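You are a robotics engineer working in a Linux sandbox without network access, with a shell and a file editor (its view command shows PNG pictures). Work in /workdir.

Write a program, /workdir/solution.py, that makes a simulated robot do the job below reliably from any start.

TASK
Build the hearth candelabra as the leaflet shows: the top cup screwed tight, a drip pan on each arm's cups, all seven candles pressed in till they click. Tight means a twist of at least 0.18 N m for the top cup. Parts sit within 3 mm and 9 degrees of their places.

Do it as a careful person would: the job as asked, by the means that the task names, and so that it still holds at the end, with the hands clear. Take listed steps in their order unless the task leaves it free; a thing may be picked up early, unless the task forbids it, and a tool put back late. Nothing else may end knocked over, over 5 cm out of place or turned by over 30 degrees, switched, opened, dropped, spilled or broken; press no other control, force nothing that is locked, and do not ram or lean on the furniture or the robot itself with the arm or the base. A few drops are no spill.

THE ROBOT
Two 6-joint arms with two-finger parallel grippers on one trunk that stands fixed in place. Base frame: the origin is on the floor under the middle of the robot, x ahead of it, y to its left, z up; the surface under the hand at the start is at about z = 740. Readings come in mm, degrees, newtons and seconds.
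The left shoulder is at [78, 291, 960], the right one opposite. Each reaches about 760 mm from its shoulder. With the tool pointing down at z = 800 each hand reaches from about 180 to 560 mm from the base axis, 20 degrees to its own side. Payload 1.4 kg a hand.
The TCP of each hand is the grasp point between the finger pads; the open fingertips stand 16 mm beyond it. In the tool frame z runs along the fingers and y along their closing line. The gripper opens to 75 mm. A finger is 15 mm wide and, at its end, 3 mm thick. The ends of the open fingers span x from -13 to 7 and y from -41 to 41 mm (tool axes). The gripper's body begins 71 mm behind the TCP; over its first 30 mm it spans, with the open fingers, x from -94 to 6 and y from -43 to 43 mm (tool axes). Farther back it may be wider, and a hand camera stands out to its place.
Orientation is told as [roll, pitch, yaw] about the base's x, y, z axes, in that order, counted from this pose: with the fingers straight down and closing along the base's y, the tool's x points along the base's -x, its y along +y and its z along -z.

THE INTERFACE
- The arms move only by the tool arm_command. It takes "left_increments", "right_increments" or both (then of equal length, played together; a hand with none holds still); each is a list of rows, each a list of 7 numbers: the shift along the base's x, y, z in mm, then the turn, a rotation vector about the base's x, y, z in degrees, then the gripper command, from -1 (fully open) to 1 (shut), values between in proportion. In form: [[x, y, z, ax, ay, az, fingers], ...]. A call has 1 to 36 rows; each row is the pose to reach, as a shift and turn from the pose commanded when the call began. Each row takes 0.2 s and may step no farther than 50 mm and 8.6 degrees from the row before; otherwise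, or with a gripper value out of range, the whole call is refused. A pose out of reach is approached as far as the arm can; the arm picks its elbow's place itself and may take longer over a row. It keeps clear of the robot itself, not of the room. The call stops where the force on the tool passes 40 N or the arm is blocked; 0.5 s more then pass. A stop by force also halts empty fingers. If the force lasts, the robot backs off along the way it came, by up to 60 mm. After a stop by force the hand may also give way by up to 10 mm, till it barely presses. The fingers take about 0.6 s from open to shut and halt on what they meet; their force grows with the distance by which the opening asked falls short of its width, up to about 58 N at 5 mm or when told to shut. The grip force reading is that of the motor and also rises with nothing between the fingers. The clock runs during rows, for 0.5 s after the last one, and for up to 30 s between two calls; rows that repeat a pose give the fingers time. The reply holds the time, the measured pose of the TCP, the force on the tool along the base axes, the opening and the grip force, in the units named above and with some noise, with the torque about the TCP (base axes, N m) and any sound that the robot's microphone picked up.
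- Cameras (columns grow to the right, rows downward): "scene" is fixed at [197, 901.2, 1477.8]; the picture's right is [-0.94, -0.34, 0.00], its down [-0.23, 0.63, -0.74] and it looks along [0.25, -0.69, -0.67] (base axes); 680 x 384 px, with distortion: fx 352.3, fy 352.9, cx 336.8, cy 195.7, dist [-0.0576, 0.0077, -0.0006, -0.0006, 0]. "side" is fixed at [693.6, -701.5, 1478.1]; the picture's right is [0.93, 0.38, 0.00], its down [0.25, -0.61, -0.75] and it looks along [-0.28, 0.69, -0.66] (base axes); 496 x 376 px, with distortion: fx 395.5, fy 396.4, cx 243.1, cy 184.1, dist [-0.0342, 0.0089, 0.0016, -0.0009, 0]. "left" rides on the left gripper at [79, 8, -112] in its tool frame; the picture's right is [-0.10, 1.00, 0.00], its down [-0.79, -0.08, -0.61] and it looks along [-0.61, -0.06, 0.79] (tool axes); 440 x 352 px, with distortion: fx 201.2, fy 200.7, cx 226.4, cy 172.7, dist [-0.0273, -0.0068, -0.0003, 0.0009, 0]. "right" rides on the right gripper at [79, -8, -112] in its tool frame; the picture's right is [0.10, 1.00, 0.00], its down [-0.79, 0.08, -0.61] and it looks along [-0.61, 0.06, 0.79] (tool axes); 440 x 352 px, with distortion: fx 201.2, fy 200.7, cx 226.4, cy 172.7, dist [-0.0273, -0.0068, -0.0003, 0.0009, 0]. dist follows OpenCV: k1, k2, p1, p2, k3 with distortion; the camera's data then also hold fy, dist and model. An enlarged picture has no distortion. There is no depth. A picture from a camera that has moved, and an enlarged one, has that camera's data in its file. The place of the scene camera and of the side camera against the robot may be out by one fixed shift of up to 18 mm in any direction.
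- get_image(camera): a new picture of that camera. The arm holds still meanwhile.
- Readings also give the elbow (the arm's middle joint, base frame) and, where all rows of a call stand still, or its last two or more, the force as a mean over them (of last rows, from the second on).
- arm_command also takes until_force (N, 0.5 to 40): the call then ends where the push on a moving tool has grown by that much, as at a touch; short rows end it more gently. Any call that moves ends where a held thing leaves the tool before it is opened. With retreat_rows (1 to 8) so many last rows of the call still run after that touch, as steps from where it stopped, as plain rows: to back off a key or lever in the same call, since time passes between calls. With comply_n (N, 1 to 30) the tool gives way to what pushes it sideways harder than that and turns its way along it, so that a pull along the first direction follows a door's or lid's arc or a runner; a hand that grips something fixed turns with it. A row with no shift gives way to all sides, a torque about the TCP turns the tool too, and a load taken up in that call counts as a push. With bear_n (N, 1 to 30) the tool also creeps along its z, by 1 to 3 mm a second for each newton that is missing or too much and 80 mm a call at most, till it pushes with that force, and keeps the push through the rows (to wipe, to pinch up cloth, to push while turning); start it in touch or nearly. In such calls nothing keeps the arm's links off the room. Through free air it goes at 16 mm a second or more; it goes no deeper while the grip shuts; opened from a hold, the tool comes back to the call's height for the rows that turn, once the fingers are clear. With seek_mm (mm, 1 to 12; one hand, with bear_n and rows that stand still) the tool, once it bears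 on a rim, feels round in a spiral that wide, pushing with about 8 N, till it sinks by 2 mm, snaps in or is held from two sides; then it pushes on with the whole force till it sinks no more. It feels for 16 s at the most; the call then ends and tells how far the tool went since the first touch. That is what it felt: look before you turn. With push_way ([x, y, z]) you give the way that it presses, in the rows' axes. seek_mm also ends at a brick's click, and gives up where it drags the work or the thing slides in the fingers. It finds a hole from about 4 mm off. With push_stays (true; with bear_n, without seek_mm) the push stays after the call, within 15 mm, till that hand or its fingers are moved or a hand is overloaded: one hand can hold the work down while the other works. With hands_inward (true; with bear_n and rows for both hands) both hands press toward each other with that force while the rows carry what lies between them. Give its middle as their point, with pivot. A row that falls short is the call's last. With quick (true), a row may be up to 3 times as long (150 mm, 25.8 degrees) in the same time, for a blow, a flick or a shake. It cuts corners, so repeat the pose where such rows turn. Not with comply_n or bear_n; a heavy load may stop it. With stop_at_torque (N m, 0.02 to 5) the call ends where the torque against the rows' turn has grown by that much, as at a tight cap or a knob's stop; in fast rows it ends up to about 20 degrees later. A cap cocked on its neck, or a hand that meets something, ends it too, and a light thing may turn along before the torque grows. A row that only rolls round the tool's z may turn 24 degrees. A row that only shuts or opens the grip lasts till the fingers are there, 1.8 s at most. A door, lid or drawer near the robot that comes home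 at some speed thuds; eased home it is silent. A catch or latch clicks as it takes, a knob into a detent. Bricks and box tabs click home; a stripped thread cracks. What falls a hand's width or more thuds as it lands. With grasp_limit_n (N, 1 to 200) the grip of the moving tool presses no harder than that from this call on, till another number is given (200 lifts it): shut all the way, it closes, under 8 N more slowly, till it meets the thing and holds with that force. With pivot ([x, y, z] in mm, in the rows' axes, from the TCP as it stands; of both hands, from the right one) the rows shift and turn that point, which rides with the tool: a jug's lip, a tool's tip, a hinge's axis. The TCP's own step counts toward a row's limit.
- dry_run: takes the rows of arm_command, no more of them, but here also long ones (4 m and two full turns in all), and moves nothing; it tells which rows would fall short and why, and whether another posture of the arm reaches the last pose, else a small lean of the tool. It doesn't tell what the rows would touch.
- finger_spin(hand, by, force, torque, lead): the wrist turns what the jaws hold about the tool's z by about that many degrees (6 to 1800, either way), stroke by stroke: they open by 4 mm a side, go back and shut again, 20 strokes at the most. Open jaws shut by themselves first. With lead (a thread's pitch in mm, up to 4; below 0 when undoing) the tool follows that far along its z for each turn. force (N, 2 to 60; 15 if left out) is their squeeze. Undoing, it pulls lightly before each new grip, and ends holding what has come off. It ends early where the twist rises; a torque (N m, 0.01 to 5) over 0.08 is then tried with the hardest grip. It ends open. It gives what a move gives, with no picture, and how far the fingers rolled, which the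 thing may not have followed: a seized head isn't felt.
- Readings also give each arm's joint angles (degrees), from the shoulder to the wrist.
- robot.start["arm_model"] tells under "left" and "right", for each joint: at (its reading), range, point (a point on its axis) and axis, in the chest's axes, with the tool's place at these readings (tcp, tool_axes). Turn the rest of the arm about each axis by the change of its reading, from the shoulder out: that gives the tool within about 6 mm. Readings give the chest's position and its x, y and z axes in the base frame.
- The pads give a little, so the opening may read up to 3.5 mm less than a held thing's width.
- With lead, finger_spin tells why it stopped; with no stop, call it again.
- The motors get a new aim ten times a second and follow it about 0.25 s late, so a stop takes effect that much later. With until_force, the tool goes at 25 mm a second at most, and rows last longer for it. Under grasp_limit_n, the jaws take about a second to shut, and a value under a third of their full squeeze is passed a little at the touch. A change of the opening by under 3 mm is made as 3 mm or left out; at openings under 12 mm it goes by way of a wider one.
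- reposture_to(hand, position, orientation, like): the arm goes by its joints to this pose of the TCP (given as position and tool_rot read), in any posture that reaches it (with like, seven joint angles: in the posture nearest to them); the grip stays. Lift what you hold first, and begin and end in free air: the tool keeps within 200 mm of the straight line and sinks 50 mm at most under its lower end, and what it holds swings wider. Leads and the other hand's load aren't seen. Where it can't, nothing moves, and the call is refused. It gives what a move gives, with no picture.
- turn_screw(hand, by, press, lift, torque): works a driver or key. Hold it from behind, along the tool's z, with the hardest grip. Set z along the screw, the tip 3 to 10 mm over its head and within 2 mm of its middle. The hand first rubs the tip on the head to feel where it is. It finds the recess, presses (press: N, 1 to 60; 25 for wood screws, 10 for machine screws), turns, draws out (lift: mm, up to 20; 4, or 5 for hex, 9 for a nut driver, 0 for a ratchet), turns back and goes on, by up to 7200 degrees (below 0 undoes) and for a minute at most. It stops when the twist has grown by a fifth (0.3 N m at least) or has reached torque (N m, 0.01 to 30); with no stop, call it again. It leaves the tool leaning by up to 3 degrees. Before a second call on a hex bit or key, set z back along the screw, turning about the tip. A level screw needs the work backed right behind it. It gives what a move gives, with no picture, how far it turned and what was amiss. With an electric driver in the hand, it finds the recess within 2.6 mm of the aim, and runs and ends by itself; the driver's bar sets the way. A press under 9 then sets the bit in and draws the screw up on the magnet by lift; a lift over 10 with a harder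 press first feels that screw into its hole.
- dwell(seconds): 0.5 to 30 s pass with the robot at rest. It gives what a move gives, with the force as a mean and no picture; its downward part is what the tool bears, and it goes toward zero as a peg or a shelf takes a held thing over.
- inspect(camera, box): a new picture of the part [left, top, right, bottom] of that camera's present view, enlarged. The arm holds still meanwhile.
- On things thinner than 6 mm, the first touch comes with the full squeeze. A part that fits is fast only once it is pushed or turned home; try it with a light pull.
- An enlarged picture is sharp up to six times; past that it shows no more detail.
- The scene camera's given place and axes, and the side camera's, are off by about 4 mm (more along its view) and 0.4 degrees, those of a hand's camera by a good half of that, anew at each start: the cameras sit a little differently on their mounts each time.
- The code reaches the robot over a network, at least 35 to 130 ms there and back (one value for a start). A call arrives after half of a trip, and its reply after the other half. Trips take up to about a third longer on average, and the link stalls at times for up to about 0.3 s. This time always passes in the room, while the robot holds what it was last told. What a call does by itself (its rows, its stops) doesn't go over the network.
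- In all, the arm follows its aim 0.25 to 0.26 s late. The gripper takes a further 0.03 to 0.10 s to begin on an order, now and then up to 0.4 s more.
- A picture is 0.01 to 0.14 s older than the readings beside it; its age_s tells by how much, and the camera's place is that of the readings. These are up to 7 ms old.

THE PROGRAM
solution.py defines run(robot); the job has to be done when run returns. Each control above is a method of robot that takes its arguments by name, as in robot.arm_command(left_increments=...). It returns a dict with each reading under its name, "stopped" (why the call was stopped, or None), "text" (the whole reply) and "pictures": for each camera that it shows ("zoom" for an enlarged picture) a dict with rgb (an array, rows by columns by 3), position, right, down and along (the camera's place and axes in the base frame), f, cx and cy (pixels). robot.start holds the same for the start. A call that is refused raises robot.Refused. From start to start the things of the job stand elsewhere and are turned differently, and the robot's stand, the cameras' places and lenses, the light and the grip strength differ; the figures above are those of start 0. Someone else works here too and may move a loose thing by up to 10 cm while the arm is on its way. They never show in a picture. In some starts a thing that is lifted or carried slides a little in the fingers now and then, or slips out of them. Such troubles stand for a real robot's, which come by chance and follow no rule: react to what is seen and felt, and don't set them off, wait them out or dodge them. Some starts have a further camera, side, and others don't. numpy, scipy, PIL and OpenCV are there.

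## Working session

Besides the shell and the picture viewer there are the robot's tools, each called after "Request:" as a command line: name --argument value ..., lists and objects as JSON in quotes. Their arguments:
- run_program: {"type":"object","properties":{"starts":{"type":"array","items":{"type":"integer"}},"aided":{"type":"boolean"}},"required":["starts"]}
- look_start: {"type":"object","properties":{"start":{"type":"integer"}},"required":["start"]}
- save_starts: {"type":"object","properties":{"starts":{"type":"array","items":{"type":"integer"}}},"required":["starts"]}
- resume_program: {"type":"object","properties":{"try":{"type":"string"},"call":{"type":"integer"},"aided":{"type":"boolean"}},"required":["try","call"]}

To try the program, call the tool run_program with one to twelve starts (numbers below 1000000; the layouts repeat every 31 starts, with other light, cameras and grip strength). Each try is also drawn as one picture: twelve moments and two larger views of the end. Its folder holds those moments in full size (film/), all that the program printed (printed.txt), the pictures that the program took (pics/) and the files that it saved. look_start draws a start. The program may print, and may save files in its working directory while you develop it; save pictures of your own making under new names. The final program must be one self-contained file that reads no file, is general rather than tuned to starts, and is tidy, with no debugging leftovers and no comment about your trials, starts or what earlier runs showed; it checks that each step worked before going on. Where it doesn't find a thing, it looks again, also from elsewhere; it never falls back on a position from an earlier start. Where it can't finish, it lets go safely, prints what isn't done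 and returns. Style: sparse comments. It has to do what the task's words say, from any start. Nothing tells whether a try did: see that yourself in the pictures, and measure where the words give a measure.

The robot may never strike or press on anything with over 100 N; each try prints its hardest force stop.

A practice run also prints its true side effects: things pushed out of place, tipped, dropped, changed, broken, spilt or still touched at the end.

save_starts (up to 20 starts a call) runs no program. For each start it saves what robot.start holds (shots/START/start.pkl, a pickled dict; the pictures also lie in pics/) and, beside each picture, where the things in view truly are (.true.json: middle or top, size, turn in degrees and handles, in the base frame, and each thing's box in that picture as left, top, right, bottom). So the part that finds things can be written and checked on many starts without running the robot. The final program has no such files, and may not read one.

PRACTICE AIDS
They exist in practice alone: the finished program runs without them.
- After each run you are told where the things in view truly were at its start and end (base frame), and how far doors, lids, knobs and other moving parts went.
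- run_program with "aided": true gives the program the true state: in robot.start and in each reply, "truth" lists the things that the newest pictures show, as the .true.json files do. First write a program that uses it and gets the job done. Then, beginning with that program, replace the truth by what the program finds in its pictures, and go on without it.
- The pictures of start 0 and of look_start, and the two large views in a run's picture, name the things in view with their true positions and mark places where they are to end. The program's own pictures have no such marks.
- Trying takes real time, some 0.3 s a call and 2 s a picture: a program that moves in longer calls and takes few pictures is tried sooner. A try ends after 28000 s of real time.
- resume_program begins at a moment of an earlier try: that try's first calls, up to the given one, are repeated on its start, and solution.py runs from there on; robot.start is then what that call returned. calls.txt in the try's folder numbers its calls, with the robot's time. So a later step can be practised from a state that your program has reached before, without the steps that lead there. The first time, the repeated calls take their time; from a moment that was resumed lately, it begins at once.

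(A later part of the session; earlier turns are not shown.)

```bash
cd /workdir && cat src/g_space.py src/h_bench.py
```

```text
# ---------------------------------------------------------------- clearance and routes

FAR = 40.0
LEVER = vec(7, 7, 6, 4, 3.5, 2.2)
PLATE = [block((-133, 133), (-455, 455), (-38, 38))], pose((42, 0, 822))
STAND = [(PLATE[1], PLATE[0][0].bounds()[1], 0.0), (pose((0, 0, 1200)), vec(0, 0, 350), 55.0)]
STAND += [(pose(shoulder(side) - 30 * UP), vec(0, 0, 80), 62.0) for side in SIDE]


class Space:
    """Obstacles as boxes with rounded upright edges: (pose, half sizes, radius)."""

    def __init__(self, things, extra=()):
        self.boxes = STAND + list(extra)
        for thing in things:
            for solid in thing.kind.solids:
                low, high = solid.bounds()
                radius = solid.radius if isinstance(solid, Turned) else 0.0
                self.boxes.append((thing.pose @ pose((low + high) / 2), (high - low) / 2 - [radius, radius, 0], radius))
        self.middles = np.array([T[:3, 3] for T, _, _ in self.boxes])
        self.extents = np.array([np.abs(T[:3, :3]) @ (half + [r, r, 0]) for T, half, r in self.boxes]) + FAR

    def clearance(self, spheres):
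        """The least gap for each set of spheres (x, y, z, radius); fingertips may come nearer to the table."""
        flat = spheres.reshape(-1, 4)
        x, y, z, r = flat.T.copy()
        gap = np.minimum((z - r - TABLE) * np.where(r < 0.5, 4, 1), FAR)
        low, high = vec(*((c - r).min() for c in (x, y, z))), vec(*((c + r).max() for c in (x, y, z)))
        for i in np.flatnonzero(((self.middles + self.extents > low) & (self.middles - self.extents < high)).all(1)):
            (T, half, radius), middle, extent = self.boxes[i], self.middles[i], self.extents[i]
            k = np.flatnonzero(np.abs(x - middle[0]) - r < extent[0])
            k = k[(np.abs(y[k] - middle[1]) - r[k] < extent[1]) & (np.abs(z[k] - middle[2]) - r[k] < extent[2])]
            dx, dy, above = (np.abs((flat[k, :3] - middle) @ T[:3, :3]) - half).T
            side = np.hypot(np.maximum(dx, 0), np.maximum(dy, 0)) + np.minimum(np.maximum(dx, dy), 0) - radius
            distance = np.hypot(np.maximum(side, 0), np.maximum(above, 0)) + np.minimum(np.maximum(side, above), 0)
            gap[k] = np.minimum(gap[k], distance - r[k])
        return gap.reshape(spheres.shape[:-1]).min(-1)


def between(a, b, step):
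    """Joint positions after a up to b, about `step` mm apart at the tool."""
    count = int(np.linalg.norm((b - a) * LEVER) / step) + 1
    return list(a + (b - a) * np.arange(1, count + 1)[:, None] / count)


def waypoints(hand, goal, count, rng):
    ends, poses = [hand.pose, hand.links(goal)[2]], []
    for T in ends:
        poses += [shifted(T, UP * rise) @ pose((0, 0, -back))
                  for rise, back in ((25, 0), (60, 0), (120, 0), (200, 0), (0, 50), (30, 110))]
    for _ in range(count):
        k = rng.choice([0, 1, rng.random()])
        p = ends[0][:3, 3] * (1 - k) + ends[1][:3, 3] * k + rng.normal(0, 70, 3)
        p[2] = rng.uniform(TABLE + 90, TABLE + 360)
        R = ends[round(k)][:3, :3]
        if rng.random() < 0.6:
            R = tool_pose(p, bearing(p - shoulder(hand.side)) + rng.normal(0, 35), rng.uniform(0, 70))[:3, :3]
        poses.append(pose(p, R))
    lifted = [q - vec(0, up, 0, 0, 0, 0) for q in (hand.q, goal) for up in (5, 12, 24)]
    return [q for q in [*lifted, *hand.joints(np.array(poses))] if joint_margin(q) > 3]


def route(hand, goal, space, margin):
    """Joint positions that lead to the goal and keep the margin, except close to both ends; None if there are none."""
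    load, width = hand.load, max(hand.width, hand.opening)
    ends = hand.spheres(np.array([hand.q, goal]), width, load)
    at_ends = space.clearance(ends) - 1.5

    def free(qs):
        spheres = hand.spheres(np.array(qs), width, load)
        away = np.linalg.norm(spheres[:, None, :4, :3] - ends[:, :4, :3], axis=3).max(2)
        return space.clearance(spheres) > np.minimum(margin, (at_ends + 0.2 * np.maximum(away - 25, 0)).min(1))

    rng = np.random.default_rng(0)
    for count in (30, 150):
        extra = waypoints(hand, goal, count, rng)
        nodes = np.array([hand.q, goal] + [q for q, ok in zip(extra, free(extra + [goal])) if ok])
        cost, checked = np.linalg.norm((nodes[:, None] - nodes) * LEVER, axis=2) + 30, set()
        for _ in range(10 * count):
            before = dijkstra(cost, indices=1, return_predecessors=True)[1]
            if before[0] < 0:
                break
            chain = [0]
            while chain[-1] != 1:
                chain.append(before[chain[-1]])
            for a, b in zip(chain, chain[1:]):
                if (a, b) not in checked and not free(between(nodes[a], nodes[b], 14)).all():
                    cost[a, b] = cost[b, a] = 0
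                    break
                checked.add((a, b))
            else:
                return nodes[chain]
    return None
# ---------------------------------------------------------------- what is on the table, and how to get at it

# Doubts about a pose: three shifts and three turns, in the axes of what it rests on.
ON_TABLE = vec(10, 10, 0.15, 0.1, 0.1, 5)
IN_HAND = vec(2, 0.5, 2, 1.5, 3, 1.5)
SEATED = vec(0.5, 0.5, 0.5, 1.2, 1.2, 2)
SHIFTED = vec(12, 12, 0, 0, 0, 10)
JOLTED = vec(12, 12, 4, 8, 8, 10)
MOVED = vec(40, 40, 0, 0, 0, 15)
SLID = vec(7, 0.5, 7, 4, 10, 4)
SWUNG = vec(1.5, 0.5, 1.5, 1, 28, 1)
PERCHED = vec(1, 1, 15, 3, 3, 4)

Plan = collections.namedtuple("Plan", "merit hand grasp spin take")


class Target:
    """Poses, on a holder or on the table, where a thing may be let go; it comes down from the height `hover`."""

    def __init__(self, holder, places, hover, costs=0.0, push=0.0):
        self.holder, self.hover, self.push = holder, hover, push
        self.costs = np.broadcast_to(costs, places.shape[:-2]).ravel()
        self.places = places.reshape(-1, 4, 4)

    @property
    def frame(self):
        return self.holder.pose if self.holder else np.eye(4)


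def at_height(T, z):
    return raised(T, z - T[2, 3])


def hover_over(thing, T):
    """How far above a grasp the fingertips are clear of the thing."""
    return np.maximum(apply(thing.pose, thing.kind.skin)[:, 2].max() - T[..., 2, 3] + 24, 40)


def lacking(hand, poses, opening):
    """How far tool poses have to be raised for the fingertips to clear the table."""
    tips = apply(poses, gripper_spheres(hand.side, round(opening))[:12, :3])
    return np.maximum(TABLE + 2.5 - tips[..., 2].min(-1), 0)


def resting(kind, T):
    """The pose in which a part comes to rest on the table when it is let go at T."""
    axis = T[:3, 2]
    level = UP * np.sign(axis[2]) if abs(axis[2]) > 0.7 or 90 not in kind.tilts else unit(axis * [1, 1, 0])
    T = displaced(T, kind.middle, np.r_[0, 0, 0, rotvec_of(align(axis, level))])
    return raised(T, TABLE - apply(T, kind.skin)[:, 2].min())


def against(frame, other, point):
    """How the errors of each block move a point of one frame against another frame."""
    return frame.errors(point) + [(block, -J) for block, J in other.errors(point)]


class Bench:
    """Both hands and what is known of the things on the table."""

    def __init__(self, robot):
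        self.belief = Belief()
        self.hands = [Hand(robot, self.belief, side) for side in SIDE]
        self.things, self.lost, self.walls, self.table_edges = [], [], [], None

    def add(self, kind, T, parent=None, sigma=ON_TABLE):
        thing = Thing(kind)
        self.attach(thing, T, parent, sigma)
        thing.tries = next((t.tries for t in self.lost[::-1] if t.kind is kind and apart(t.pose, T) < 30), [])
        self.things.append(thing)
        return thing

    def attach(self, thing, T, parent=None, sigma=ON_TABLE):
        thing.T, thing.parent = T if parent is None else inv(parent.pose) @ T, parent
        self.belief.doubt(thing, sigma)

    def forget(self, thing):
        self.things = [t for t in self.things if t is not thing and t.root is not thing]
        self.lost += [thing] * bool(thing.tries and thing.parent is None)

    def of(self, kind):
        return [t for t in self.things if t.kind is kind]

    def missing(self):
        return {kind for kind, count in INVENTORY.items() if len(self.of(kind)) < count}

    @property
    def latest(self):
        """The hand that moved last."""
        return max(self.hands, key=lambda hand: hand.reply["t"])

    def other(self, hand):
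        return self.hands[hand is self.hands[0]]

    def space(self, without=(), other=None, ghosts=()):
        extra = list(self.walls)
        if other:
            balls = other.spheres(other.q, other.width)
            balls = np.r_[balls[balls[:, 3] > 20], [[*apply(other.pose, (-35, 0, -35)), 68]]]
            extra += [(pose(b[:3]), vec(0, 0, b[3]), b[3]) for b in balls]
        return Space([t for t in self.things if t.parent not in self.hands and t not in without] + list(ghosts), extra)

    def on_table(self, points, margin):
        return (np.asarray(points)[..., :2] @ self.table_edges[:, :2].T + self.table_edges[:, 2]).max() < -margin

    # -- seeing

    def blockers(self, hand, pic, thing=None):
        near = [t for t in self.things if t is not thing and pic.sees(apply(t.pose, t.kind.skin), -20).any()]
        return [(gripper_solids(round(hand.width)), hand.pose)] + [(t.kind.solids, t.pose) for t in near]

    def believe(self, pic, terms, T, pivot, fit):
        ray = apply(T, pivot) - pic.eye
        floor = np.diag(vec(0.1, 0.1, 0.1, 0.25, 0.25, 0.25) ** 2)
        floor[:3, :3] += np.outer(ray, ray) * max(0.003, 0.9 / fit.count) ** 2
        information = np.linalg.solve(np.eye(6) + fit.information @ floor, fit.information)
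        return self.belief.update(terms, twist_to(T, pivot, fit.T), information, gate=45)

    def sight(self, hand, thing, solids, skin, loose):
        """Fits a thing to a close picture of a piece of its skin; gives the support and a call that accepts the fit."""
        T, pivot = thing.pose, (skin.min(0) + skin.max(0)) / 2
        terms = against(thing, hand.camera, apply(T, pivot))
        spread = self.belief.spread(terms) + sum(J * loose.get(block, 0) ** 2 @ J.T for block, J in terms)
        pic = hand.zoom(apply(T, skin), 3 + 2 * deviation(spread))
        if pic is None:
            return 0.0, None
        fit = locate(pic, solids, T, pivot, spread, self.blockers(hand, pic, thing) + [PLATE], thing.kind.round)
        return fit.support, functools.partial(self.believe, pic, terms, T, pivot, fit)

    def measure(self, hand, thing, loose=None, around=None, least=0.45):
        """Looks closely at a thing, or at the piece of it round a point of its own; False if it isn't there.

        After a poor or surprising fit it looks again, with the doubts of `loose` about blocks that may have moved."""
        model = thing.kind.core if thing is hand.held else thing.kind
        skin = model.skin if around is None else model.skin[np.linalg.norm(model.skin - around, axis=1) < 45]
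        support, accept = self.sight(hand, thing, model.solids, skin, {})
        clear = support > 0.62
        if clear and accept():
            return True
        if accept and loose:
            better, accept_better = self.sight(hand, thing, model.solids, skin, loose)
            if clear or better > max(support, least) + 0.06:
                for block, sigma in loose.items():
                    self.belief.doubt(block, sigma, 1.0)
                return accept_better() if better > support - 0.1 else accept()
        return support > least and accept()

    def loosen(self):
        """Adds some doubt to all that is known, so that a wrong fit can be outweighed."""
        for hand in self.hands:
            self.belief.doubt(hand.offsets, 0.3, 1.0)
            self.belief.doubt(hand.base, vec(2, 2, 2, 0.1, 0.1, 0.1), 1.0)
        for thing in self.things:
            if thing.parent is None:
                self.belief.doubt(thing, vec(3, 3, 0, 0, 0, 1), 1.0)

    def calibrate(self, hand):
        """Finds the camera's place on the gripper from the outline of the open fingers."""
        T, pivot = hand.pose, vec(0, 0, 0)
        terms = against(hand, hand.camera, T[:3, 3])
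        for margin in (4, 8, 12):
            pic = hand.zoom(apply(T, [(6, -42, 16), (6, 42, 16), (6, -50, -25), (6, 50, -25)]), margin)
            fit = locate(pic, gripper_solids(75), T, pivot, self.belief.spread(terms))
            if fit.support > 0.5 and self.believe(pic, terms, T, pivot, fit):
                break

    # -- moving

    def is_free(self, hand, T, margin):
        q, space = hand.joints(T), self.space(other=self.other(hand))
        return joint_margin(q) > 1 and space.clearance(hand.spheres(q, 75, hand.load)) > margin

    def withdraw(self, hand):
        """Moves a hand a little way straight up, or aside where there is more room that way."""
        space, start = self.space(other=self.other(hand)), hand.pose
        ways = [UP, -start[:3, 2]] + [unit(heading(a) + rise * UP) for a in range(0, 360, 30) for rise in (0.1, 1, 3)]

        def merit(way):
            path = np.array(hand.line(shifted(start, 40 * way), 5))
            gaps = space.clearance(hand.spheres(path, hand.width, hand.load))
            return min(gaps.min(), 3) + min(gaps[-1], 20) / 10 + len(path) / 3 + 2 * (way is UP) + way[2]
        hand.slide(shifted(start, 40 * max(ways, key=merit)))

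    def travel(self, hand, T, margin=25.0):
        goal = hand.joints(T)
        if joint_margin(goal) < 0:
            raise Trouble("a pose is out of reach")
        for room in (margin, margin / 2):
            nodes = route(hand, goal, self.space(other=self.other(hand)), room)
            if nodes is not None:
                break
        else:
            raise Trouble("there is no free way")
        path = []
        for a, b in zip(nodes, nodes[1:]):
            steps = between(a, b, 30)
            path += [(a + steps[0]) / 2] + steps[:-1] + [b + (a - b) / len(steps) * k for k in (0.5, 0.15, 0)]
        hand.bias *= 0.5
        hand.follow(path)
        hand.resync()

    def park(self, hand):
        T = tool_pose((250, 520 * SIDE[hand.side], TABLE + 250), 35 * SIDE[hand.side], 15)
        if apart(hand.pose, T) > 40:
            self.travel(hand, T)

    # -- planning

    def merits(self, hand, poses, rises, opening, space):
        """How good each tool pose is to come down to from so far above; zero at best."""
        q = hand.joints(raised(poses[:, None], np.reshape(rises, (-1, 1)) * [0, 0.5, 1]))
        margin, merits = joint_margin(q).min(1), np.full(len(poses), -np.inf)
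        k = np.flatnonzero(margin > 3)
        if len(k):
            gap = space.clearance(hand.spheres(q[k], opening)).min(1)
            merit = np.minimum(margin[k] / 12, 1) + 2 * np.sqrt(np.clip(gap / 10, 0, 1)) - 3
            # A stretched elbow doesn't settle well.
            merit -= np.maximum(55 - q[k, 0, 2], 0) / 50 + np.abs(q[k, 0, 4:]) @ [0.003, 0.001]
            merits[k] = np.where(gap > 2.5, merit, -np.inf)
        return merits

    def takes(self, hand, thing, grasp, space):
        """The tool's poses for a grasp at each spin of the part, kept clear of the table, and their merits."""
        opening, skin = grasp.width + grasp.room, apply(thing.pose, thing.kind.skin)
        poses = thing.pose @ thing.kind.spins @ grasp.skew @ grasp.pose
        lacks = lacking(hand, poses, opening)
        poses, rises = raised(poses, lacks), hover_over(thing, poses)
        merits = self.merits(hand, poses, rises, opening, space) - thing.failures_with(hand, poses)
        merits -= 2 * hidden((raised(poses, rises) @ hand.camera.T)[:, :3, 3], skin[skin[:, 0].argmin()], *PLATE)
        return poses, np.where(lacks < 5, merits, -np.inf)

    def puts(self, hand, target, grip, width, space):
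        poses = target.frame @ target.places @ grip
        lacks, rises = lacking(hand, poses, width + FINGER_ROOM), target.hover - target.places[:, 2, 3]
        merits = self.merits(hand, raised(poses, lacks), rises, width + FINGER_ROOM, space) - target.costs
        merits = np.where(lacks < 7, merits - lacks / 4, -np.inf)
        k = np.flatnonzero(merits > -np.inf)
        if target.push and len(k):
            q = hand.joints(poses[k])
            q += hand.droop(q, target.push)
            room = np.minimum(Space([]).clearance(hand.spheres(q, width)), 4 * joint_margin(q))
            merits[k] -= np.clip(2 - room / 10, 0, 3)
        return merits

    def plan(self, thing, target=None, ghosts=(), without=(), slack=0.3):
        """The best way to take a thing, so that it can be let down at the target if there is one; or None."""
        best = Plan(-np.inf, None, None, None, None)
        here, there = self.space(without, ghosts=ghosts), self.space([thing, *without], ghosts=ghosts)
        for grasp, hand in itertools.product(thing.kind.grasps, self.hands):
            if best.hand and best.merit > -grasp.cost - slack:
                break
            poses, merits = self.takes(hand, thing, grasp, here)
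            k = merits.argmax()
            merit, spin = merits[k] - grasp.cost, thing.kind.spins[k] @ grasp.skew
            if target and merit > best.merit:
                merit += self.puts(hand, target, inv(thing.pose @ spin) @ poses[k], grasp.width, there).max()
            if merit > best.merit:
                best = Plan(merit, hand, grasp, spin, poses[k])
        return best if best.hand else None
```

```bash
cd /workdir && cat src/k_stage.py
```

```text
# ---------------------------------------------------------------- the leaflet's design

Seat = collections.namedtuple("Seat", "name kind holder x z yaw mouth tolerance")


def leaflet():
    """The seats in the order of the steps. A part's underside meets its holder at the height `mouth`."""
    seats, z = [], ROSETTE_TOP
    for n, arm in enumerate(ARMS):
        seats += [Seat(f"sleeve {n + 1}", SLEEVE, FOOT, 0, z, 0, ROD_TOP, 2.0),
                  Seat(arm.name, arm, FOOT, 0, z + SLEEVE_HEIGHT, 60 * n, ROD_TOP, 1.2)]
        z += SLEEVE_HEIGHT + HUB_HEIGHT
    ends = [(arm, end * ARM_SPANS[arm.name]) for arm in ARMS for end in (-1, 1)]
    return [*seats, Seat("top cup", CUP, FOOT, 0, z, 0, ROD_TOP, 0.6),
            *(Seat(f"drip pan on the {arm.name}", PAN, arm, x, FLANGE_TOP, 0, SOCKET_TOP, 0.8) for arm, x in ends),
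            *(Seat(f"candle on the {arm.name}", CANDLE, arm, x, SOCKET_FLOOR, 0, SOCKET_TOP, 1.2) for arm, x in ends),
            Seat("candle in the top cup", CANDLE, CUP, 0, CUP_FLOOR, 0, CUP_TOP, 1.2)]


SEATS = leaflet()


def place_of(seat):
    return pose((seat.x, 0, seat.z)) @ spun(seat.yaw)


def ghosts_at(site):
    """The finished candelabra with its foot at a pose."""
    frames, ghosts = {FOOT: site}, [Thing(FOOT, site)]
    for seat in SEATS:
        frames[seat.kind] = frames[seat.holder] @ place_of(seat)
        ghosts.append(Thing(seat.kind, frames[seat.kind]))
    return ghosts


# ---------------------------------------------------------------- making room on the table

@contextlib.contextmanager
def supposing(thing, T):
    before = thing.T, thing.parent
    thing.T, thing.parent = T, None
    try:
        yield
    finally:
        thing.T, thing.parent = before


def shadow(*things):
    """Points that fill what the things cover when seen from above."""
    return np.concatenate([apply(t.pose, t.kind.middle + k * (t.kind.skin[::3] - t.kind.middle))[:, :2]
                           for t in things for k in (1, 0.6, 0.25)])


def gap_between(things, others):
    return cKDTree(shadow(*others)).query(shadow(*things))[0].min()


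def spans(points):
    """How far points lie from the left and from the right shoulder's axis."""
    return np.array([np.linalg.norm(points[..., :2] - shoulder(side)[:2], axis=-1) for side in SIDE])


def table_target(kind, T, lean=0.0):
    """Where a part can't be set down level, it may be let go while it still leans by so much."""
    tilts = np.unique(np.linspace(-lean, lean, 7))
    places = T @ kind.spins @ pose((0, 0, 0), about("y", tilts))[:, None]
    places = raised(places, TABLE - apply(places, kind.skin)[..., 2].min(-1))
    return Target(None, places, T[2, 3] + 30, np.abs(tilts)[:, None] / 8)


def stops_for(bench, thing, ghosts, tilt):
    """Free places on the table, as poses and targets, the handiest first."""
    kind = thing.kind
    taken = cKDTree(shadow(*(t for t in [*bench.things, *ghosts] if t is not thing)))
    spots = np.array([(x, y, TABLE) for x in range(240, 521, 20) for y in range(-600, 601, 20)], float)
    room, reach = taken.query(spots[:, :2])[0] - min(kind.radius, 45), spans(spots)
    costs = (np.abs(reach - 340).min(0) + 0.15 * np.linalg.norm(spots - thing.middle, axis=1)
             + 2 * np.maximum(70 - room, 0))
    chosen, lean = [], 16 * (tilt == 0 and not thing.upright and kind is not CANDLE)
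    if kind is PAN and thing.parent in bench.hands:
        lean = 45
    yaws = (0,) if kind.round else (0, 30, -30, 60, -60, 90)
    if tilt == 90:
        yaws = (0, 180, 40, -40, 140, -140, 90, -90)
    for k in np.argsort(costs):
        if room[k] < 20 or any(np.linalg.norm(spots[k] - c) < 55 for c in chosen) or not bench.on_table(spots[k], 45):
            continue
        chosen.append(spots[k])
        out = bearing(spots[k] - shoulder(list(SIDE)[reach[:, k].argmin()]))
        for yaw in yaws:
            T = resting(kind, pose(spots[k], about("z", out + yaw) @ about("y", tilt)) @ pose(-kind.middle))
            points = shadow(Thing(kind, T))
            if taken.query(points)[0].min() > 20 and bench.on_table(points, 15):
                yield T, table_target(kind, T, lean)
        if len(chosen) == 16:
            return


def next_stop(bench, thing, is_good, ghosts):
    """The first of at most two stops on the table that bring a thing to a good place; None if there is none."""
    last = []
    for T, stop in stops_for(bench, thing, ghosts, 0):
        with supposing(thing, T):
            if not is_good():
                continue
        if bench.plan(thing, stop, slack=np.inf):
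            return stop
        last.append(stop)
        if len(last) == 8:
            break
    for T, stop in stops_for(bench, thing, ghosts, 90 if not thing.upright else 0) if last else ():
        if bench.plan(thing, stop, slack=np.inf):
            with supposing(thing, T):
                if any(bench.plan(thing, second, slack=np.inf) for second in last[:3]):
                    return stop
    return None


def loose_parts(bench):
    return [t for t in bench.things if t.parent is None and t.kind not in (FOOT, RACK)]


def stays_handy(bench, thing, ghosts):
    """Whether a thing can still be taken with room to spare when the candelabra has been built so far."""
    ghosts = [g for g in ghosts if g.kind is not CANDLE and (g.kind is not PAN or thing.kind is PAN)]
    others = [t for t in loose_parts(bench) + bench.of(FOOT) if t is not thing]
    free, hemmed = bench.plan(thing, None, (), others), bench.plan(thing, None, ghosts, others)
    takable = free is None or hemmed is not None and hemmed.merit > min(free.merit - 0.6, -1.2)
    return takable and gap_between([thing], ghosts) > 12


def drags(bench, pan, ghosts):
    """Ways for the shut fingertips to pull a pan by its hole to where it can be taken, as (merit, hand, tool poses)."""
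    taken = cKDTree(shadow(*(t for t in [*bench.things, *ghosts] if t is not pan)))
    start, space = vec(*pan.middle[:2], TABLE), bench.space([pan])
    yaw, lean, roll = np.array(list(itertools.product((-30, 0, 30), range(20, 61, 10), range(-90, 91, 30)))).T
    for steps, angle in itertools.product((2, 4, 6, 8), range(0, 360, 30)):
        track = start + 30 * np.arange(steps + 1)[:, None] * heading(angle)
        if taken.query(track[1:, :2])[0].min() < 38 or not bench.on_table(track[-1], 45):
            continue
        with supposing(pan, pose(track[-1])):
            plan = bench.plan(pan, ghosts=ghosts)
        for hand in bench.hands if plan else ():
            out = bearing(track - shoulder(hand.side))[:, None]
            poses = tool_pose(track[:, None], out + yaw, lean) @ spun(roll) @ pose((0, 0, -13))
            poses = raised(poses, lacking(hand, poses, 0))
            merits = np.min([bench.merits(hand, T, 25, 0, space) for T in poses], 0)
            merits -= (lean / 50) ** 2 + pan.failures_with(hand, poses[0])
            if merits.max() > -np.inf:
                yield merits.max() + plan.merit - steps / 8, hand, poses[:, merits.argmax()]


def drag(bench, pan, ghosts):
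    """Pulls a pan that neither hand can take to a better place; False if there is no way to."""
    _, hand, poses = max(drags(bench, pan, ghosts), key=lambda way: way[0], default=(0, None, None))
    if hand is None:
        return False
    say("DRAG", pan.middle, poses[-1, :3, 3], hand.side, _, poses[0, :3, :3].ravel())
    before = pan.pose
    approach(bench, hand, pan, poses[0], 35, 0.0)
    if apart(before, pan.pose) > 12:
        raise Trouble("the drip pan has moved")
    poses = shifted(poses, (pan.pose - before)[:3, 3])
    hand.reach(raised(poses[0], 20), 3)
    hand.slide(raised(poses[0], -5), 3)
    before = hand.pose
    hand.follow([q for a, b in zip(poses, poses[1:]) for q in between(hand.joints(a), hand.joints(b), 6)], push=2.0)
    bench.attach(pan, shifted(pan.pose, 0.92 * (hand.pose - before)[:3, 3] * [1, 1, 0]))
    leave(bench, hand, pan)
    return True


def make_room(bench, ghosts):
    """Moves the parts that are out of reach, or that the candelabra would hem in, as far as they can be moved now."""
    for pan in [t for t in loose_parts(bench) if t.kind is PAN]:
        if not bench.plan(pan, without=loose_parts(bench) + bench.of(FOOT), slack=np.inf):
            drag(bench, pan, ghosts)
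    for _ in range(12):
        stops = ((thing, next_stop(bench, thing, functools.partial(stays_handy, bench, thing, ghosts), ghosts))
                 for thing in loose_parts(bench) if not stays_handy(bench, thing, ghosts))
        thing, stop = next(((thing, stop) for thing, stop in stops if stop), (None, None))
        if stop is None:
            return
        move(bench, thing, stop)


def clear_way(bench, thing, ghosts):
    """Moves one of the loose things that keep both hands from a part; False if that doesn't help."""
    in_way = [t for t in bench.things if t is not thing and t.seat is None and t.kind not in (FOOT, RACK)
              and gap_between([t], [thing]) < 250]
    best = bench.plan(thing, without=in_way)

    def opens(without):
        plan = bench.plan(thing, without=without)
        return plan is not None and plan.merit > best.merit - 0.8

    if best is None:
        return False
    for t in sorted(in_way, key=lambda t: -gap_between([t], [thing])):
        if opens([other for other in in_way if other is not t]):
            in_way.remove(t)
    for t in in_way:
        rest = [other for other in in_way if other is not t]
        stop = next_stop(bench, t, lambda: opens(rest) and stays_handy(bench, t, ghosts), ghosts)
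        if stop:
            move(bench, t, stop)
            return True
    return False


# ---------------------------------------------------------------- a site for the foot

SCREWING_REACH = 400.0


def strain(hand, points):
    """What the least lean costs with which a hand gets at each of some points."""
    leans = np.arange(0, 76, 5)
    T = tool_pose(points[..., None, :], bearing(points - shoulder(hand.side))[..., None], leans)
    return np.where(joint_margin(hand.joints(T)) > 8, (leans / 30) ** 2, 9).min(-1)


def site_cost(bench, site, others):
    """How ill a pose of the foot suits both arms and the things on the table; `others` maps them to their shadows."""
    star, rack = ghosts_at(site), bench.of(RACK)[0]
    candles = np.array([g.T[:3, 3] for g in star if g.kind is CANDLE])
    reach = spans(site[:3, 3])
    threading = reach[sum(spans(t.middle) for t in others if t.kind in ARMS).argmin()]
    cost = (max(reach.min() - 380, 0) / 20) ** 2 + (max(threading - 400, 0) / 20) ** 2
    cost += (np.maximum(260 - candles[:, 0], 0) ** 2).sum() / 35 ** 2
    strains = np.array([strain(hand, np.r_[[rack.middle], candles] + 105 * UP) for hand in bench.hands])
    direct, handed = np.maximum(strains[:, :1], strains[:, 1:]).min(0), strains[:, 1:].min(0) + 3
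    cost += 0.4 * np.minimum(direct, handed).sum()
    outline = shadow(*(g for g in star if g.kind is not CANDLE))[::5]
    for thing, points in others.items():
        gap = points.query(outline)[0].min()
        if thing is rack:
            cost += (max(90 - gap, 0) / 25) ** 2 + 100 * (gap < 15)
        else:
            cost += np.clip((40 - gap) / 25, 0, 1) * (1.5 if thing.kind in ARMS else 0.5)
    return cost


def sites(bench):
    """Poses for the foot within good reach of both arms, the best first."""
    foot = bench.of(FOOT)[0]
    others = {t: cKDTree(shadow(t)) for t in loose_parts(bench) + bench.of(RACK)}
    spots = [p for p in itertools.product(range(290, 431, 15), range(-120, 181, 20), [TABLE]) if bench.on_table(p, 73)]
    options = [(1.0, pose(p) @ spun(yaw)) for p in spots for yaw in range(0, 180, 15)]
    options += [(0.0, foot.pose @ spun(yaw)) for yaw in (0, 60, 120)]
    options = [(cost + site_cost(bench, T, others), T) for cost, T in options
               if spans(T[:3, 3]).min() < SCREWING_REACH]
    say("SITES", [(round(float(c), 1), T[:2, 3], round(bearing(T[:3, 0]))) for c, T in sorted(options, key=lambda option: option[0])[:3]])
    return [T for _, T in sorted(options, key=lambda option: option[0])]


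def place_foot(bench):
    """Clears a site and puts the foot there, with its x axis along the long arm to come."""
    foot = bench.of(FOOT)[0]
    for site in sites(bench)[:40]:
        ghosts, target = ghosts_at(site), table_target(FOOT, site)
        in_way = [t for t in loose_parts(bench) if gap_between([t], ghosts[:1]) < 15]
        stays = apart(site, foot.pose) < 0.1
        if not stays and not (bench.plan(foot, target, without=in_way, slack=np.inf)
                              and all(bench.plan(t, slack=np.inf) for t in in_way)):
            continue
        make_room(bench, ghosts)
        if not stays:
            if any(gap_between([t], ghosts[:1]) < 10 for t in loose_parts(bench)):
                continue
            move(bench, foot, target)
        foot.T = foot.T @ spun(60 * round(wrap(bearing(site[:3, 0]) - bearing(foot.pose[:3, 0])) / 60))
        foot.home = True
        make_room(bench, ghosts_at(foot.pose))
        return
    raise Trouble("there is no place for the foot")
```

```bash
cd /workdir && cat src/l_build.py
```

```text
# ---------------------------------------------------------------- putting parts together

THREAD_START, PITCH, CUP_GRIP, STROKE = 169.5, 1.25, 37.0, 113.0
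# The torque reading includes the wrist's friction, so it is taken well past the twist that counts as tight.
TIGHT_READING = 0.48
# Shifts and turns with which a ring is tried where it catches on the rod's shoulder.
NUDGES = [np.zeros(6), vec(2.5, 0, 0, 0, 2, 3), vec(-1.2, 2.2, 0, 0, -2, -3), vec(-1.2, -2.2, 0, 0, 0, 0)]


def target_of(bench, seat):
    """A ring may drop the last bit down the rod; the top cup is set on the start of its thread."""
    holder = bench.of(seat.holder)[0]
    if seat.kind is CUP:
        return Target(holder, pose((0, 0, THREAD_START)) @ CUP.spins, ROD_TOP + 14)
    drops = vec(0, *(drop for drop in (15, 30, 45) if seat.holder is FOOT and seat.z + drop < 140))
    places = raised(place_of(seat), drops)[:, None] @ seat.kind.spins
    return Target(holder, places, seat.mouth + 14, drops[:, None] / 15, push=22.0 * (seat.kind is CANDLE))


def marker_of(bench, holder):
    """The long arm shows where the foot is, once it sits on the rod."""
    return next((t for t in bench.of(ARMS[0]) if t.home), holder.root)


def look_at_seat(bench, hand, seat, widely=False):
    holder = bench.of(seat.holder)[0]
    around = None if seat.holder is FOOT else vec(seat.x, 0, seat.mouth)
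    return (bench.measure(hand, holder, unsettled(holder) if widely else None, around)
            or seat.kind in ARMS[1:] and bench.measure(hand, marker_of(bench, holder)))


def aim(bench, hand, seat, hover):
    """Brings the held thing to a pose over its holder, by looking at both; False if one of them has moved too far."""
    thing, holder, held = hand.held, bench.of(seat.holder)[0], hand.held.T
    bench.belief.doubt(holder, vec(0.3, 0.3, 0.15, 0.15, 0.15, 0.8), 1.0)
    if seat.kind in ARMS:
        # An arm right over the rod hides it.
        hand.slide(shifted(hand.pose, 30 * hand.pose[:3, 1] + 5 * UP))
    for attempt in range(7):
        if not look_at_held(bench, hand):
            raise Trouble(f"the {seat.name} isn't seen in the fingers")
        if np.linalg.norm(twist_to(held, np.zeros(3), thing.T)[3:]) > 5:
            return False
        if not look_at_seat(bench, hand, seat, attempt == 0) and (attempt == 0 or seat.kind not in ARMS):
            find_foot(bench, hand)
            return False
        if seat.kind is CANDLE and attempt == 0:
            check_pan(bench, hand, seat)
        error = twist_to(holder.pose @ hover, np.zeros(3), thing.pose)
        say("  aim", error, np.sqrt(bench.belief.spread(against(thing, holder, thing.pose[:3, 3])).diagonal()))
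        aside, askew = np.linalg.norm(error[:2]), np.linalg.norm(error[3:])
        if attempt and aside < seat.tolerance * (1 + attempt / 8) and askew < 1.5:
            break
        if aside > 10:
            hand.slide(holder.pose @ raised(hover, 8) @ inv(thing.T))
        hand.settle(holder.pose @ hover @ inv(thing.T), seat.tolerance, 1 + (attempt > 1))
    return True


def check_pan(bench, hand, seat):
    """Looks whether a cup still has its pan, before the candle goes in."""
    for pan in bench.of(PAN):
        if pan.seat and (pan.seat.holder, pan.seat.x) == (seat.holder, seat.x):
            if not bench.measure(hand, pan, {pan: PERCHED}) or pan.T[2, 3] > pan.seat.z + 3:
                pan.home = False
                raise Trouble(f"the {pan.seat.name} has left its place")


def find_foot(bench, hand):
    """Looks widely for the foot, or for the long arm on it; a bare foot that has been moved is to be placed anew."""
    foot = bench.of(FOOT)[0]
    before, marker, bare = foot.pose, marker_of(bench, foot), not any(t.seat for t in bench.things)
    hand.slide(raised(hand.pose, 50))
    if not any(bench.measure(viewer, marker, {foot: MOVED}) for viewer in viewpoints(bench, hand, marker)):
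        if bare:
            bench.forget(foot)
        raise Trouble("the foot isn't where it was")
    if bare and apart(foot.pose, before) > 15:
        foot.home = False
        raise Trouble("the foot has moved")


def descend(bench, hand, seat, place):
    """Slides the held thing down to its place, in stages; False if it meets something on the way."""
    thing, holder = hand.held, bench.of(seat.holder)[0]

    def local():
        return inv(holder.pose) @ thing.pose

    def lower(z, step, nudge=np.zeros(6), centre=False):
        z = max(z, place[2, 3] - (5 if seat.kind is CUP else 2))
        T = holder.pose @ at_height(place, z) @ pose(nudge[:3], turn(nudge[3:])) @ inv(thing.T)
        hand.slide(T, step)
        if seat.kind is PAN and z > place[2, 3] and local()[2, 3] > z + 7:
            # A pan that is pressed hard on the cup's rim swings in the fingers.
            hand.settle(raised(T, local()[2, 3] - z - 3), 2, 1, 1.0)
            hand.slide(T, step)
        elif local()[2, 3] > max(z + 5, place[2, 3] + 3) or centre and np.linalg.norm(local()[:2, 3]) > 1.2:
            hand.settle(T, 2, 1)
        say("  stage", z, local()[:3, 3])
        return local()[2, 3] < z + 7

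    if seat.kind is SLEEVE or seat.kind in ARMS:
        for nudge in NUDGES:
            if not lower(ROD_TOP - 10, 1.5, nudge, not nudge.any()):
                return False
            if lower(ROD_TOP - 31, 3.5, nudge):
                for z in np.arange(ROD_TOP - 61, place[2, 3] - 30, -30):
                    if not lower(z, 3.5, nudge):
                        # A ring that jams further down is eased back, so that it can fall the rest of the way.
                        lower(local()[2, 3] + 8, 1.5, centre=True)
                        break
                return True
        return False
    if not lower(seat.mouth - 10, 1.5) or seat.kind is not CUP and not lower(0, 3.5):
        return False
    if seat.kind is CUP:
        bench.belief.doubt(hand.play, 2 * PLAY, 1.0)
        look_at_seat(bench, hand, seat)
        say("  cup", local()[2, 3])
    return local()[2, 3] < place[2, 3] + (2.3 if seat.kind is CUP else 5)


def insert(bench, hand, seat):
    target, thing = target_of(bench, seat), hand.held
    for _ in range(4):
        place = carry(bench, hand, target)
        hover = at_height(place, seat.mouth + (9 if seat.kind is PAN else 6))
        if aim(bench, hand, seat, hover) and descend(bench, hand, seat, place):
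            return place
        hand.slide(raised(hand.pose, max(target.hover + 6 - (inv(target.frame) @ thing.pose)[2, 3], 0)), 4)
        look_at_held(bench, hand)
    raise Trouble(f"the {seat.name} doesn't go on")


def press(hand, T):
    """Pushes the held candle down at a tool pose, harder and harder, till it clicks."""
    q = hand.joints(T)
    for force in range(6, 29, 2):
        if "snap" in hand.heard:
            break
        hand.send([q + k * SHAKE for k in swings(0.6, 0.4, 2)] + [q] * 2, push=force)
        say("  push", force, hand.reply[hand.side + "_contact_force"], twist_to(T, np.zeros(3), hand.pose))
    hand.send([q] * 2)


def roll_to(hand, foot, z, angle, step, **options):
    """Rolls the upright tool round the rod to an angle from the arm's plane; False where the torque stops it."""
    out = bearing(foot.pose[:3, 3] - shoulder(hand.side))
    now = wrap(bearing(-hand.pose[:3, 0]) - out)
    angles = np.linspace(now, angle, int(abs(angle - now) / step) + 2)[1:]
    return hand.follow(hand.joints(tool_pose(apply(foot.pose, (0, 0, z)), out + angles, 0)), **options)


def stroke(hand, foot, z, start, **options):
    """Grips the cup lightly at one angle and turns it to the opposite one; False where the torque stops that."""
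    roll_to(hand, foot, z, start, 14)
    hand.fingers(0, grasp_limit_n=20)
    free = hand.width > 20 and roll_to(hand, foot, z - np.sign(start), -start, 12, **options)
    say("  stroke", free, z, hand.width, hand.reply[hand.side + "_wrist_torque"], hand.reply[hand.side + "_contact_force"])
    hand.fingers(54)
    return free


def tighten(hand, foot, z):
    """Turns the cup on by small steps with the hardest grip; False if it still turns freely."""
    roll_to(hand, foot, z, 40, 14)
    hand.resync()
    hand.reach(pose(apply(foot.pose, (0, 0, z)), hand.pose[:3, :3]), 1.5)
    hand.fingers(0, grasp_limit_n=200)
    T, twist = hand.pose, 0.0
    for angle in np.arange(3, 46, 1.5):
        hand.send([hand.joints(pose(T[:3, 3], about("z", -angle) @ T[:3, :3]))] * 2)
        twist = hand.reply[hand.side + "_wrist_torque"][2]
        say("  twist", angle, twist, twist_to(T, np.zeros(3), hand.pose)[5])
        if twist > TIGHT_READING:
            break
    hand.send([hand.q] * 2)
    hand.fingers(54)
    return twist > TIGHT_READING


def screw_on(bench, cup):
    """Runs the cup down its thread, stroke by stroke with a light grip, and tightens it."""
    foot = cup.parent
    hand = bench.hands[spans(foot.middle).argmin()]

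    def grip_height():
        bench.belief.doubt(cup, SEATED * [0.3, 0.3, 4, 0.3, 0.3, 0], 1.0)
        if not (look_at_seat(bench, hand, cup.seat) and bench.measure(hand, cup, {cup: PERCHED})):
            hand.slide(raised(hand.pose, 20))
            confirm(bench, hand, cup)
        say("  cup height", cup.T[:3, 3], cup.T[2, 2])
        return cup.T[2, 3] + CUP_GRIP

    bench.park(bench.other(hand))
    hand.opening = 54.0
    over = tool_pose(apply(cup.pose, (0, 0, CUP_GRIP)), bearing(foot.middle - shoulder(hand.side)) + 105, 0)
    bench.travel(hand, raised(over, 30))
    z = grip_height()
    hand.reach(pose(apply(foot.pose, (0, 0, z)), over[:3, :3]), 1.5)
    z = grip_height()
    for _ in range(20):
        free = stroke(hand, foot, z, STROKE, stop_at_torque=0.12)
        z = max(z - PITCH * 2 * STROKE / 360, cup.seat.z + CUP_GRIP) if free else grip_height()
        if not free and z > cup.seat.z + CUP_GRIP + 3:
            stroke(hand, foot, z, -STROKE)
        elif not free and tighten(hand, foot, z):
            bench.attach(cup, foot.pose @ place_of(cup.seat), foot, SEATED * [1, 1, 6, 1, 1, 1])
            hand.slide(raised(hand.pose, 30))
            cup.home = confirm(bench, hand, cup)
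            break
    if not cup.home:
        raise Trouble("the top cup doesn't get tight")


def look_on_holder(bench, hand, thing, least):
    """Looks for a part where it is thought to be, then at all heights at which it may stick on its holder."""
    before, seat, loose = thing.T, thing.seat, {thing: PERCHED}
    if bench.measure(hand, thing, loose, least=0.62):
        return True

    def support(T):
        thing.T = T
        return bench.sight(hand, thing, thing.kind.solids, thing.kind.skin, loose)[0] + 0.06 * (T is before)
    thing.T = max([before, *(at_height(before, z) for z in np.arange(seat.z, seat.mouth, 20))], key=support)
    if bench.measure(hand, thing, loose, least=least):
        return True
    thing.T = before
    return False


def is_on_holder(bench, hand, thing, least=0.45):
    """Looks for a part on its holder, also from elsewhere; it is forgotten if it isn't there."""
    seen = any(look_on_holder(bench, viewer, thing, least) for viewer in viewpoints(bench, hand, thing))
    if seen and thing.T[2, 3] > thing.seat.z - 8:
        return True
    bench.forget(thing)
    return False


def confirm(bench, hand, thing):
    """Looks whether a part that was let go sits in its place."""
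    if not is_on_holder(bench, hand, thing):
        raise Trouble(f"the {thing.seat.name} isn't on the candelabra")
    off = thing.T[:3, 3] - place_of(thing.seat)[:3, 3]
    say("  seated", thing.seat.name, off, thing.T[2, 2])
    return np.linalg.norm(off) < 3 and thing.T[2, 2] > math.cos(math.radians(7))


def part_at(bench, seat):
    """The part that is known to be at a seat, or one that is missed on the table and turns out to be there."""
    thing = next((t for t in bench.things if t.seat is seat), None)
    if thing or seat.kind not in bench.missing():
        return thing
    holder = bench.of(seat.holder)[0]
    thing = bench.add(seat.kind, holder.pose @ place_of(seat), holder, SEATED)
    thing.seat = seat
    return thing if is_on_holder(bench, bench.latest, thing, 0.6) else None


def release(bench, hand, seat, place):
    """Lets the held part go at its seat and lifts the hand. A candle has to have clicked; the cup is still loose."""
    thing, holder = hand.held, bench.of(seat.holder)[0]
    thing.seat, thing.home = seat, seat.kind is CANDLE and "snap" in hand.heard
    rise = seat.mouth + 14 - (inv(holder.pose) @ thing.pose)[2, 3]
    let_go(bench, hand, holder.pose @ at_height(place, THREAD_START if seat.kind is CUP else seat.z), holder, SEATED)
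    hand.slide(raised(hand.pose, max(rise, hover_over(thing, hand.pose))))
    if thing.home:
        bench.measure(hand, thing)
    elif confirm(bench, hand, thing) and seat.kind not in (CUP, CANDLE):
        thing.home = True
    elif seat.kind is not CUP:
        raise Trouble(f"the {seat.name} isn't home")


def choose(bench, seat):
    """The part that is best brought to a seat and the plan for it; where none can be, something is shifted first."""
    target, ghosts = target_of(bench, seat), ghosts_at(bench.of(FOOT)[0].pose)

    def is_handy(thing):
        plan = bench.plan(thing, target)
        return plan is not None and plan.merit > (-1.5 - len(thing.tries) if seat.kind is CUP else -np.inf)

    for _ in range(8):
        parts = [t for t in bench.of(seat.kind) if t.seat is None]
        plans = [(bench.plan(t, target), t) for t in parts]
        best = max(((plan, t) for plan, t in plans if plan), key=lambda item: item[0].merit, default=None)
        if best and is_handy(best[1]):
            return best
        stops = ((t, next_stop(bench, t, functools.partial(is_handy, t), ghosts)) for t in parts)
        thing, stop = next(((t, stop) for t, stop in stops if stop), (None, None))
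        if stop:
            move(bench, thing, stop)
        elif best:
            return best
        elif not any(t.kind is PAN and drag(bench, t, ghosts) or clear_way(bench, t, ghosts) for t in parts):
            break
    for thing in parts + loose_parts(bench):
        bench.forget(thing)
    raise Trouble(f"no {seat.kind.name} can be brought to its place")


def nearest_place(target, thing):
    return min(target.places, key=lambda T: np.linalg.norm(twist_to(target.frame @ T, np.zeros(3), thing.pose)))


def fit_part(bench, seat):
    """Brings a part to its seat, or takes hold of the one that is there but isn't home, and puts it home."""
    target, thing = target_of(bench, seat), part_at(bench, seat)
    if thing is None:
        plan, thing = choose(bench, seat)
        say("FIT", seat.name, thing.middle, plan.hand.side, plan.merit, plan.grasp.cost)
        pick(bench, thing, plan)
        place = insert(bench, plan.hand, seat)
    elif seat.kind is CUP:
        return screw_on(bench, thing)
    elif confirm(bench, bench.latest, thing) and seat.kind is not CANDLE:
        thing.home = True
        return
    else:
        plan = bench.plan(thing, target)
        say("REFIT", seat.name, thing.T[:3, 3])
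        if plan is None:
            raise Trouble(f"the {seat.name} isn't home and can't be reached")
        grip(bench, thing, plan)
        place = nearest_place(target, thing)
        if seat.holder is not FOOT:
            plan.hand.settle(target.frame @ place @ inv(thing.T), 2, 1)
        elif not (look_at_held(bench, plan.hand) and descend(bench, plan.hand, seat, place)):
            raise Trouble(f"the {seat.name} sticks on the rod")
    if seat.kind is CANDLE:
        press(plan.hand, target.frame @ place @ inv(thing.T))
    release(bench, plan.hand, seat, place)


# ---------------------------------------------------------------- the job

MOST_STEPS, MOST_FAILURES = 100, 12


def undone(bench):
    return [seat for seat in SEATS if not any(t.seat is seat and t.home for t in bench.things)]


def put_aside(bench, hand):
    thing = hand.held
    thing.seat = None
    look_at_held(bench, hand)
    ghosts = [g for foot in bench.of(FOOT) if foot.home for g in ghosts_at(foot.pose)]
    stops = (stop for tilt in thing.kind.tilts for _, stop in stops_for(bench, thing, ghosts, tilt))
    for stop in itertools.chain(stops, [] if thing.origin is None else [table_target(thing.kind, thing.origin)]):
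        if bench.puts(hand, stop, inv(thing.T), hand.held_width, bench.space()).max() > -np.inf:
            return set_down(bench, hand, stop)
    raise Trouble(f"there is no place for the {thing.kind.name}")


def free_hand(bench, hand):
    """Gets a hand empty and clear; a part that is in its seat, or may have fallen into it, is left there."""
    thing, seat = hand.held, [*undone(bench), SEATS[-1]][0]
    if thing and thing.kind is seat.kind and bench.of(FOOT):
        target = target_of(bench, seat)
        place, local = nearest_place(target, thing), inv(target.frame) @ thing.pose
        if np.linalg.norm((local - place)[:2, 3]) < 8 and (hand.dropped or local[2, 3] < seat.mouth - 3):
            return release(bench, hand, seat, place)
    if hand.dropped:
        bench.forget(thing)
        hand.held = None
    if bench.space().clearance(hand.spheres(hand.q, hand.width)) < 15 or hand.held:
        if not hand.held:
            hand.fingers(max(hand.opening, hand.held_width + FINGER_ROOM))
        bench.withdraw(hand)
    if hand.held:
        put_aside(bench, hand)


def next_step(bench, failures):
    if bench.table_edges is None:
        for hand in bench.hands:
            bench.calibrate(hand)
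        survey(bench, bench.hands)
    elif failures:
        look_back(bench, bench.latest)
        survey(bench, [bench.latest, bench.other(bench.latest)])
    if FOOT in bench.missing() or RACK in bench.missing():
        raise Trouble("the foot or the rack isn't found")
    foot = bench.of(FOOT)[0]
    if not foot.home:
        return place_foot(bench)
    if 0 < failures < 4:
        make_room(bench, ghosts_at(foot.pose))
    fit_part(bench, undone(bench)[0])


def work(bench):
    """Takes one step after another; after a failure it frees the hands, looks again and goes on from what it sees."""
    failures, trouble = 0, None
    for _ in range(MOST_STEPS):
        if not undone(bench) or failures == MOST_FAILURES:
            break
        try:
            for hand in bench.hands if failures else ():
                free_hand(bench, hand)
            if undone(bench):
                next_step(bench, failures)
            failures = 0
            snap(bench)
        except Exception as error:
            failures, trouble = failures + 1, error
            say("TROUBLE", error, "" if isinstance(error, Trouble) else "BUG " + traceback.format_exc()[-700:])
            bench.loosen()
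    for tidy, hand in itertools.product([free_hand, Bench.park] if failures else [Bench.park], bench.hands):
            tidy(bench, hand)
    if undone(bench):
        print(f"Stopped: {trouble}. Not done: {', '.join(seat.name for seat in undone(bench))}.")
    else:
        print("The candelabra is built.")


def run(robot):
    work(Bench(robot))
```

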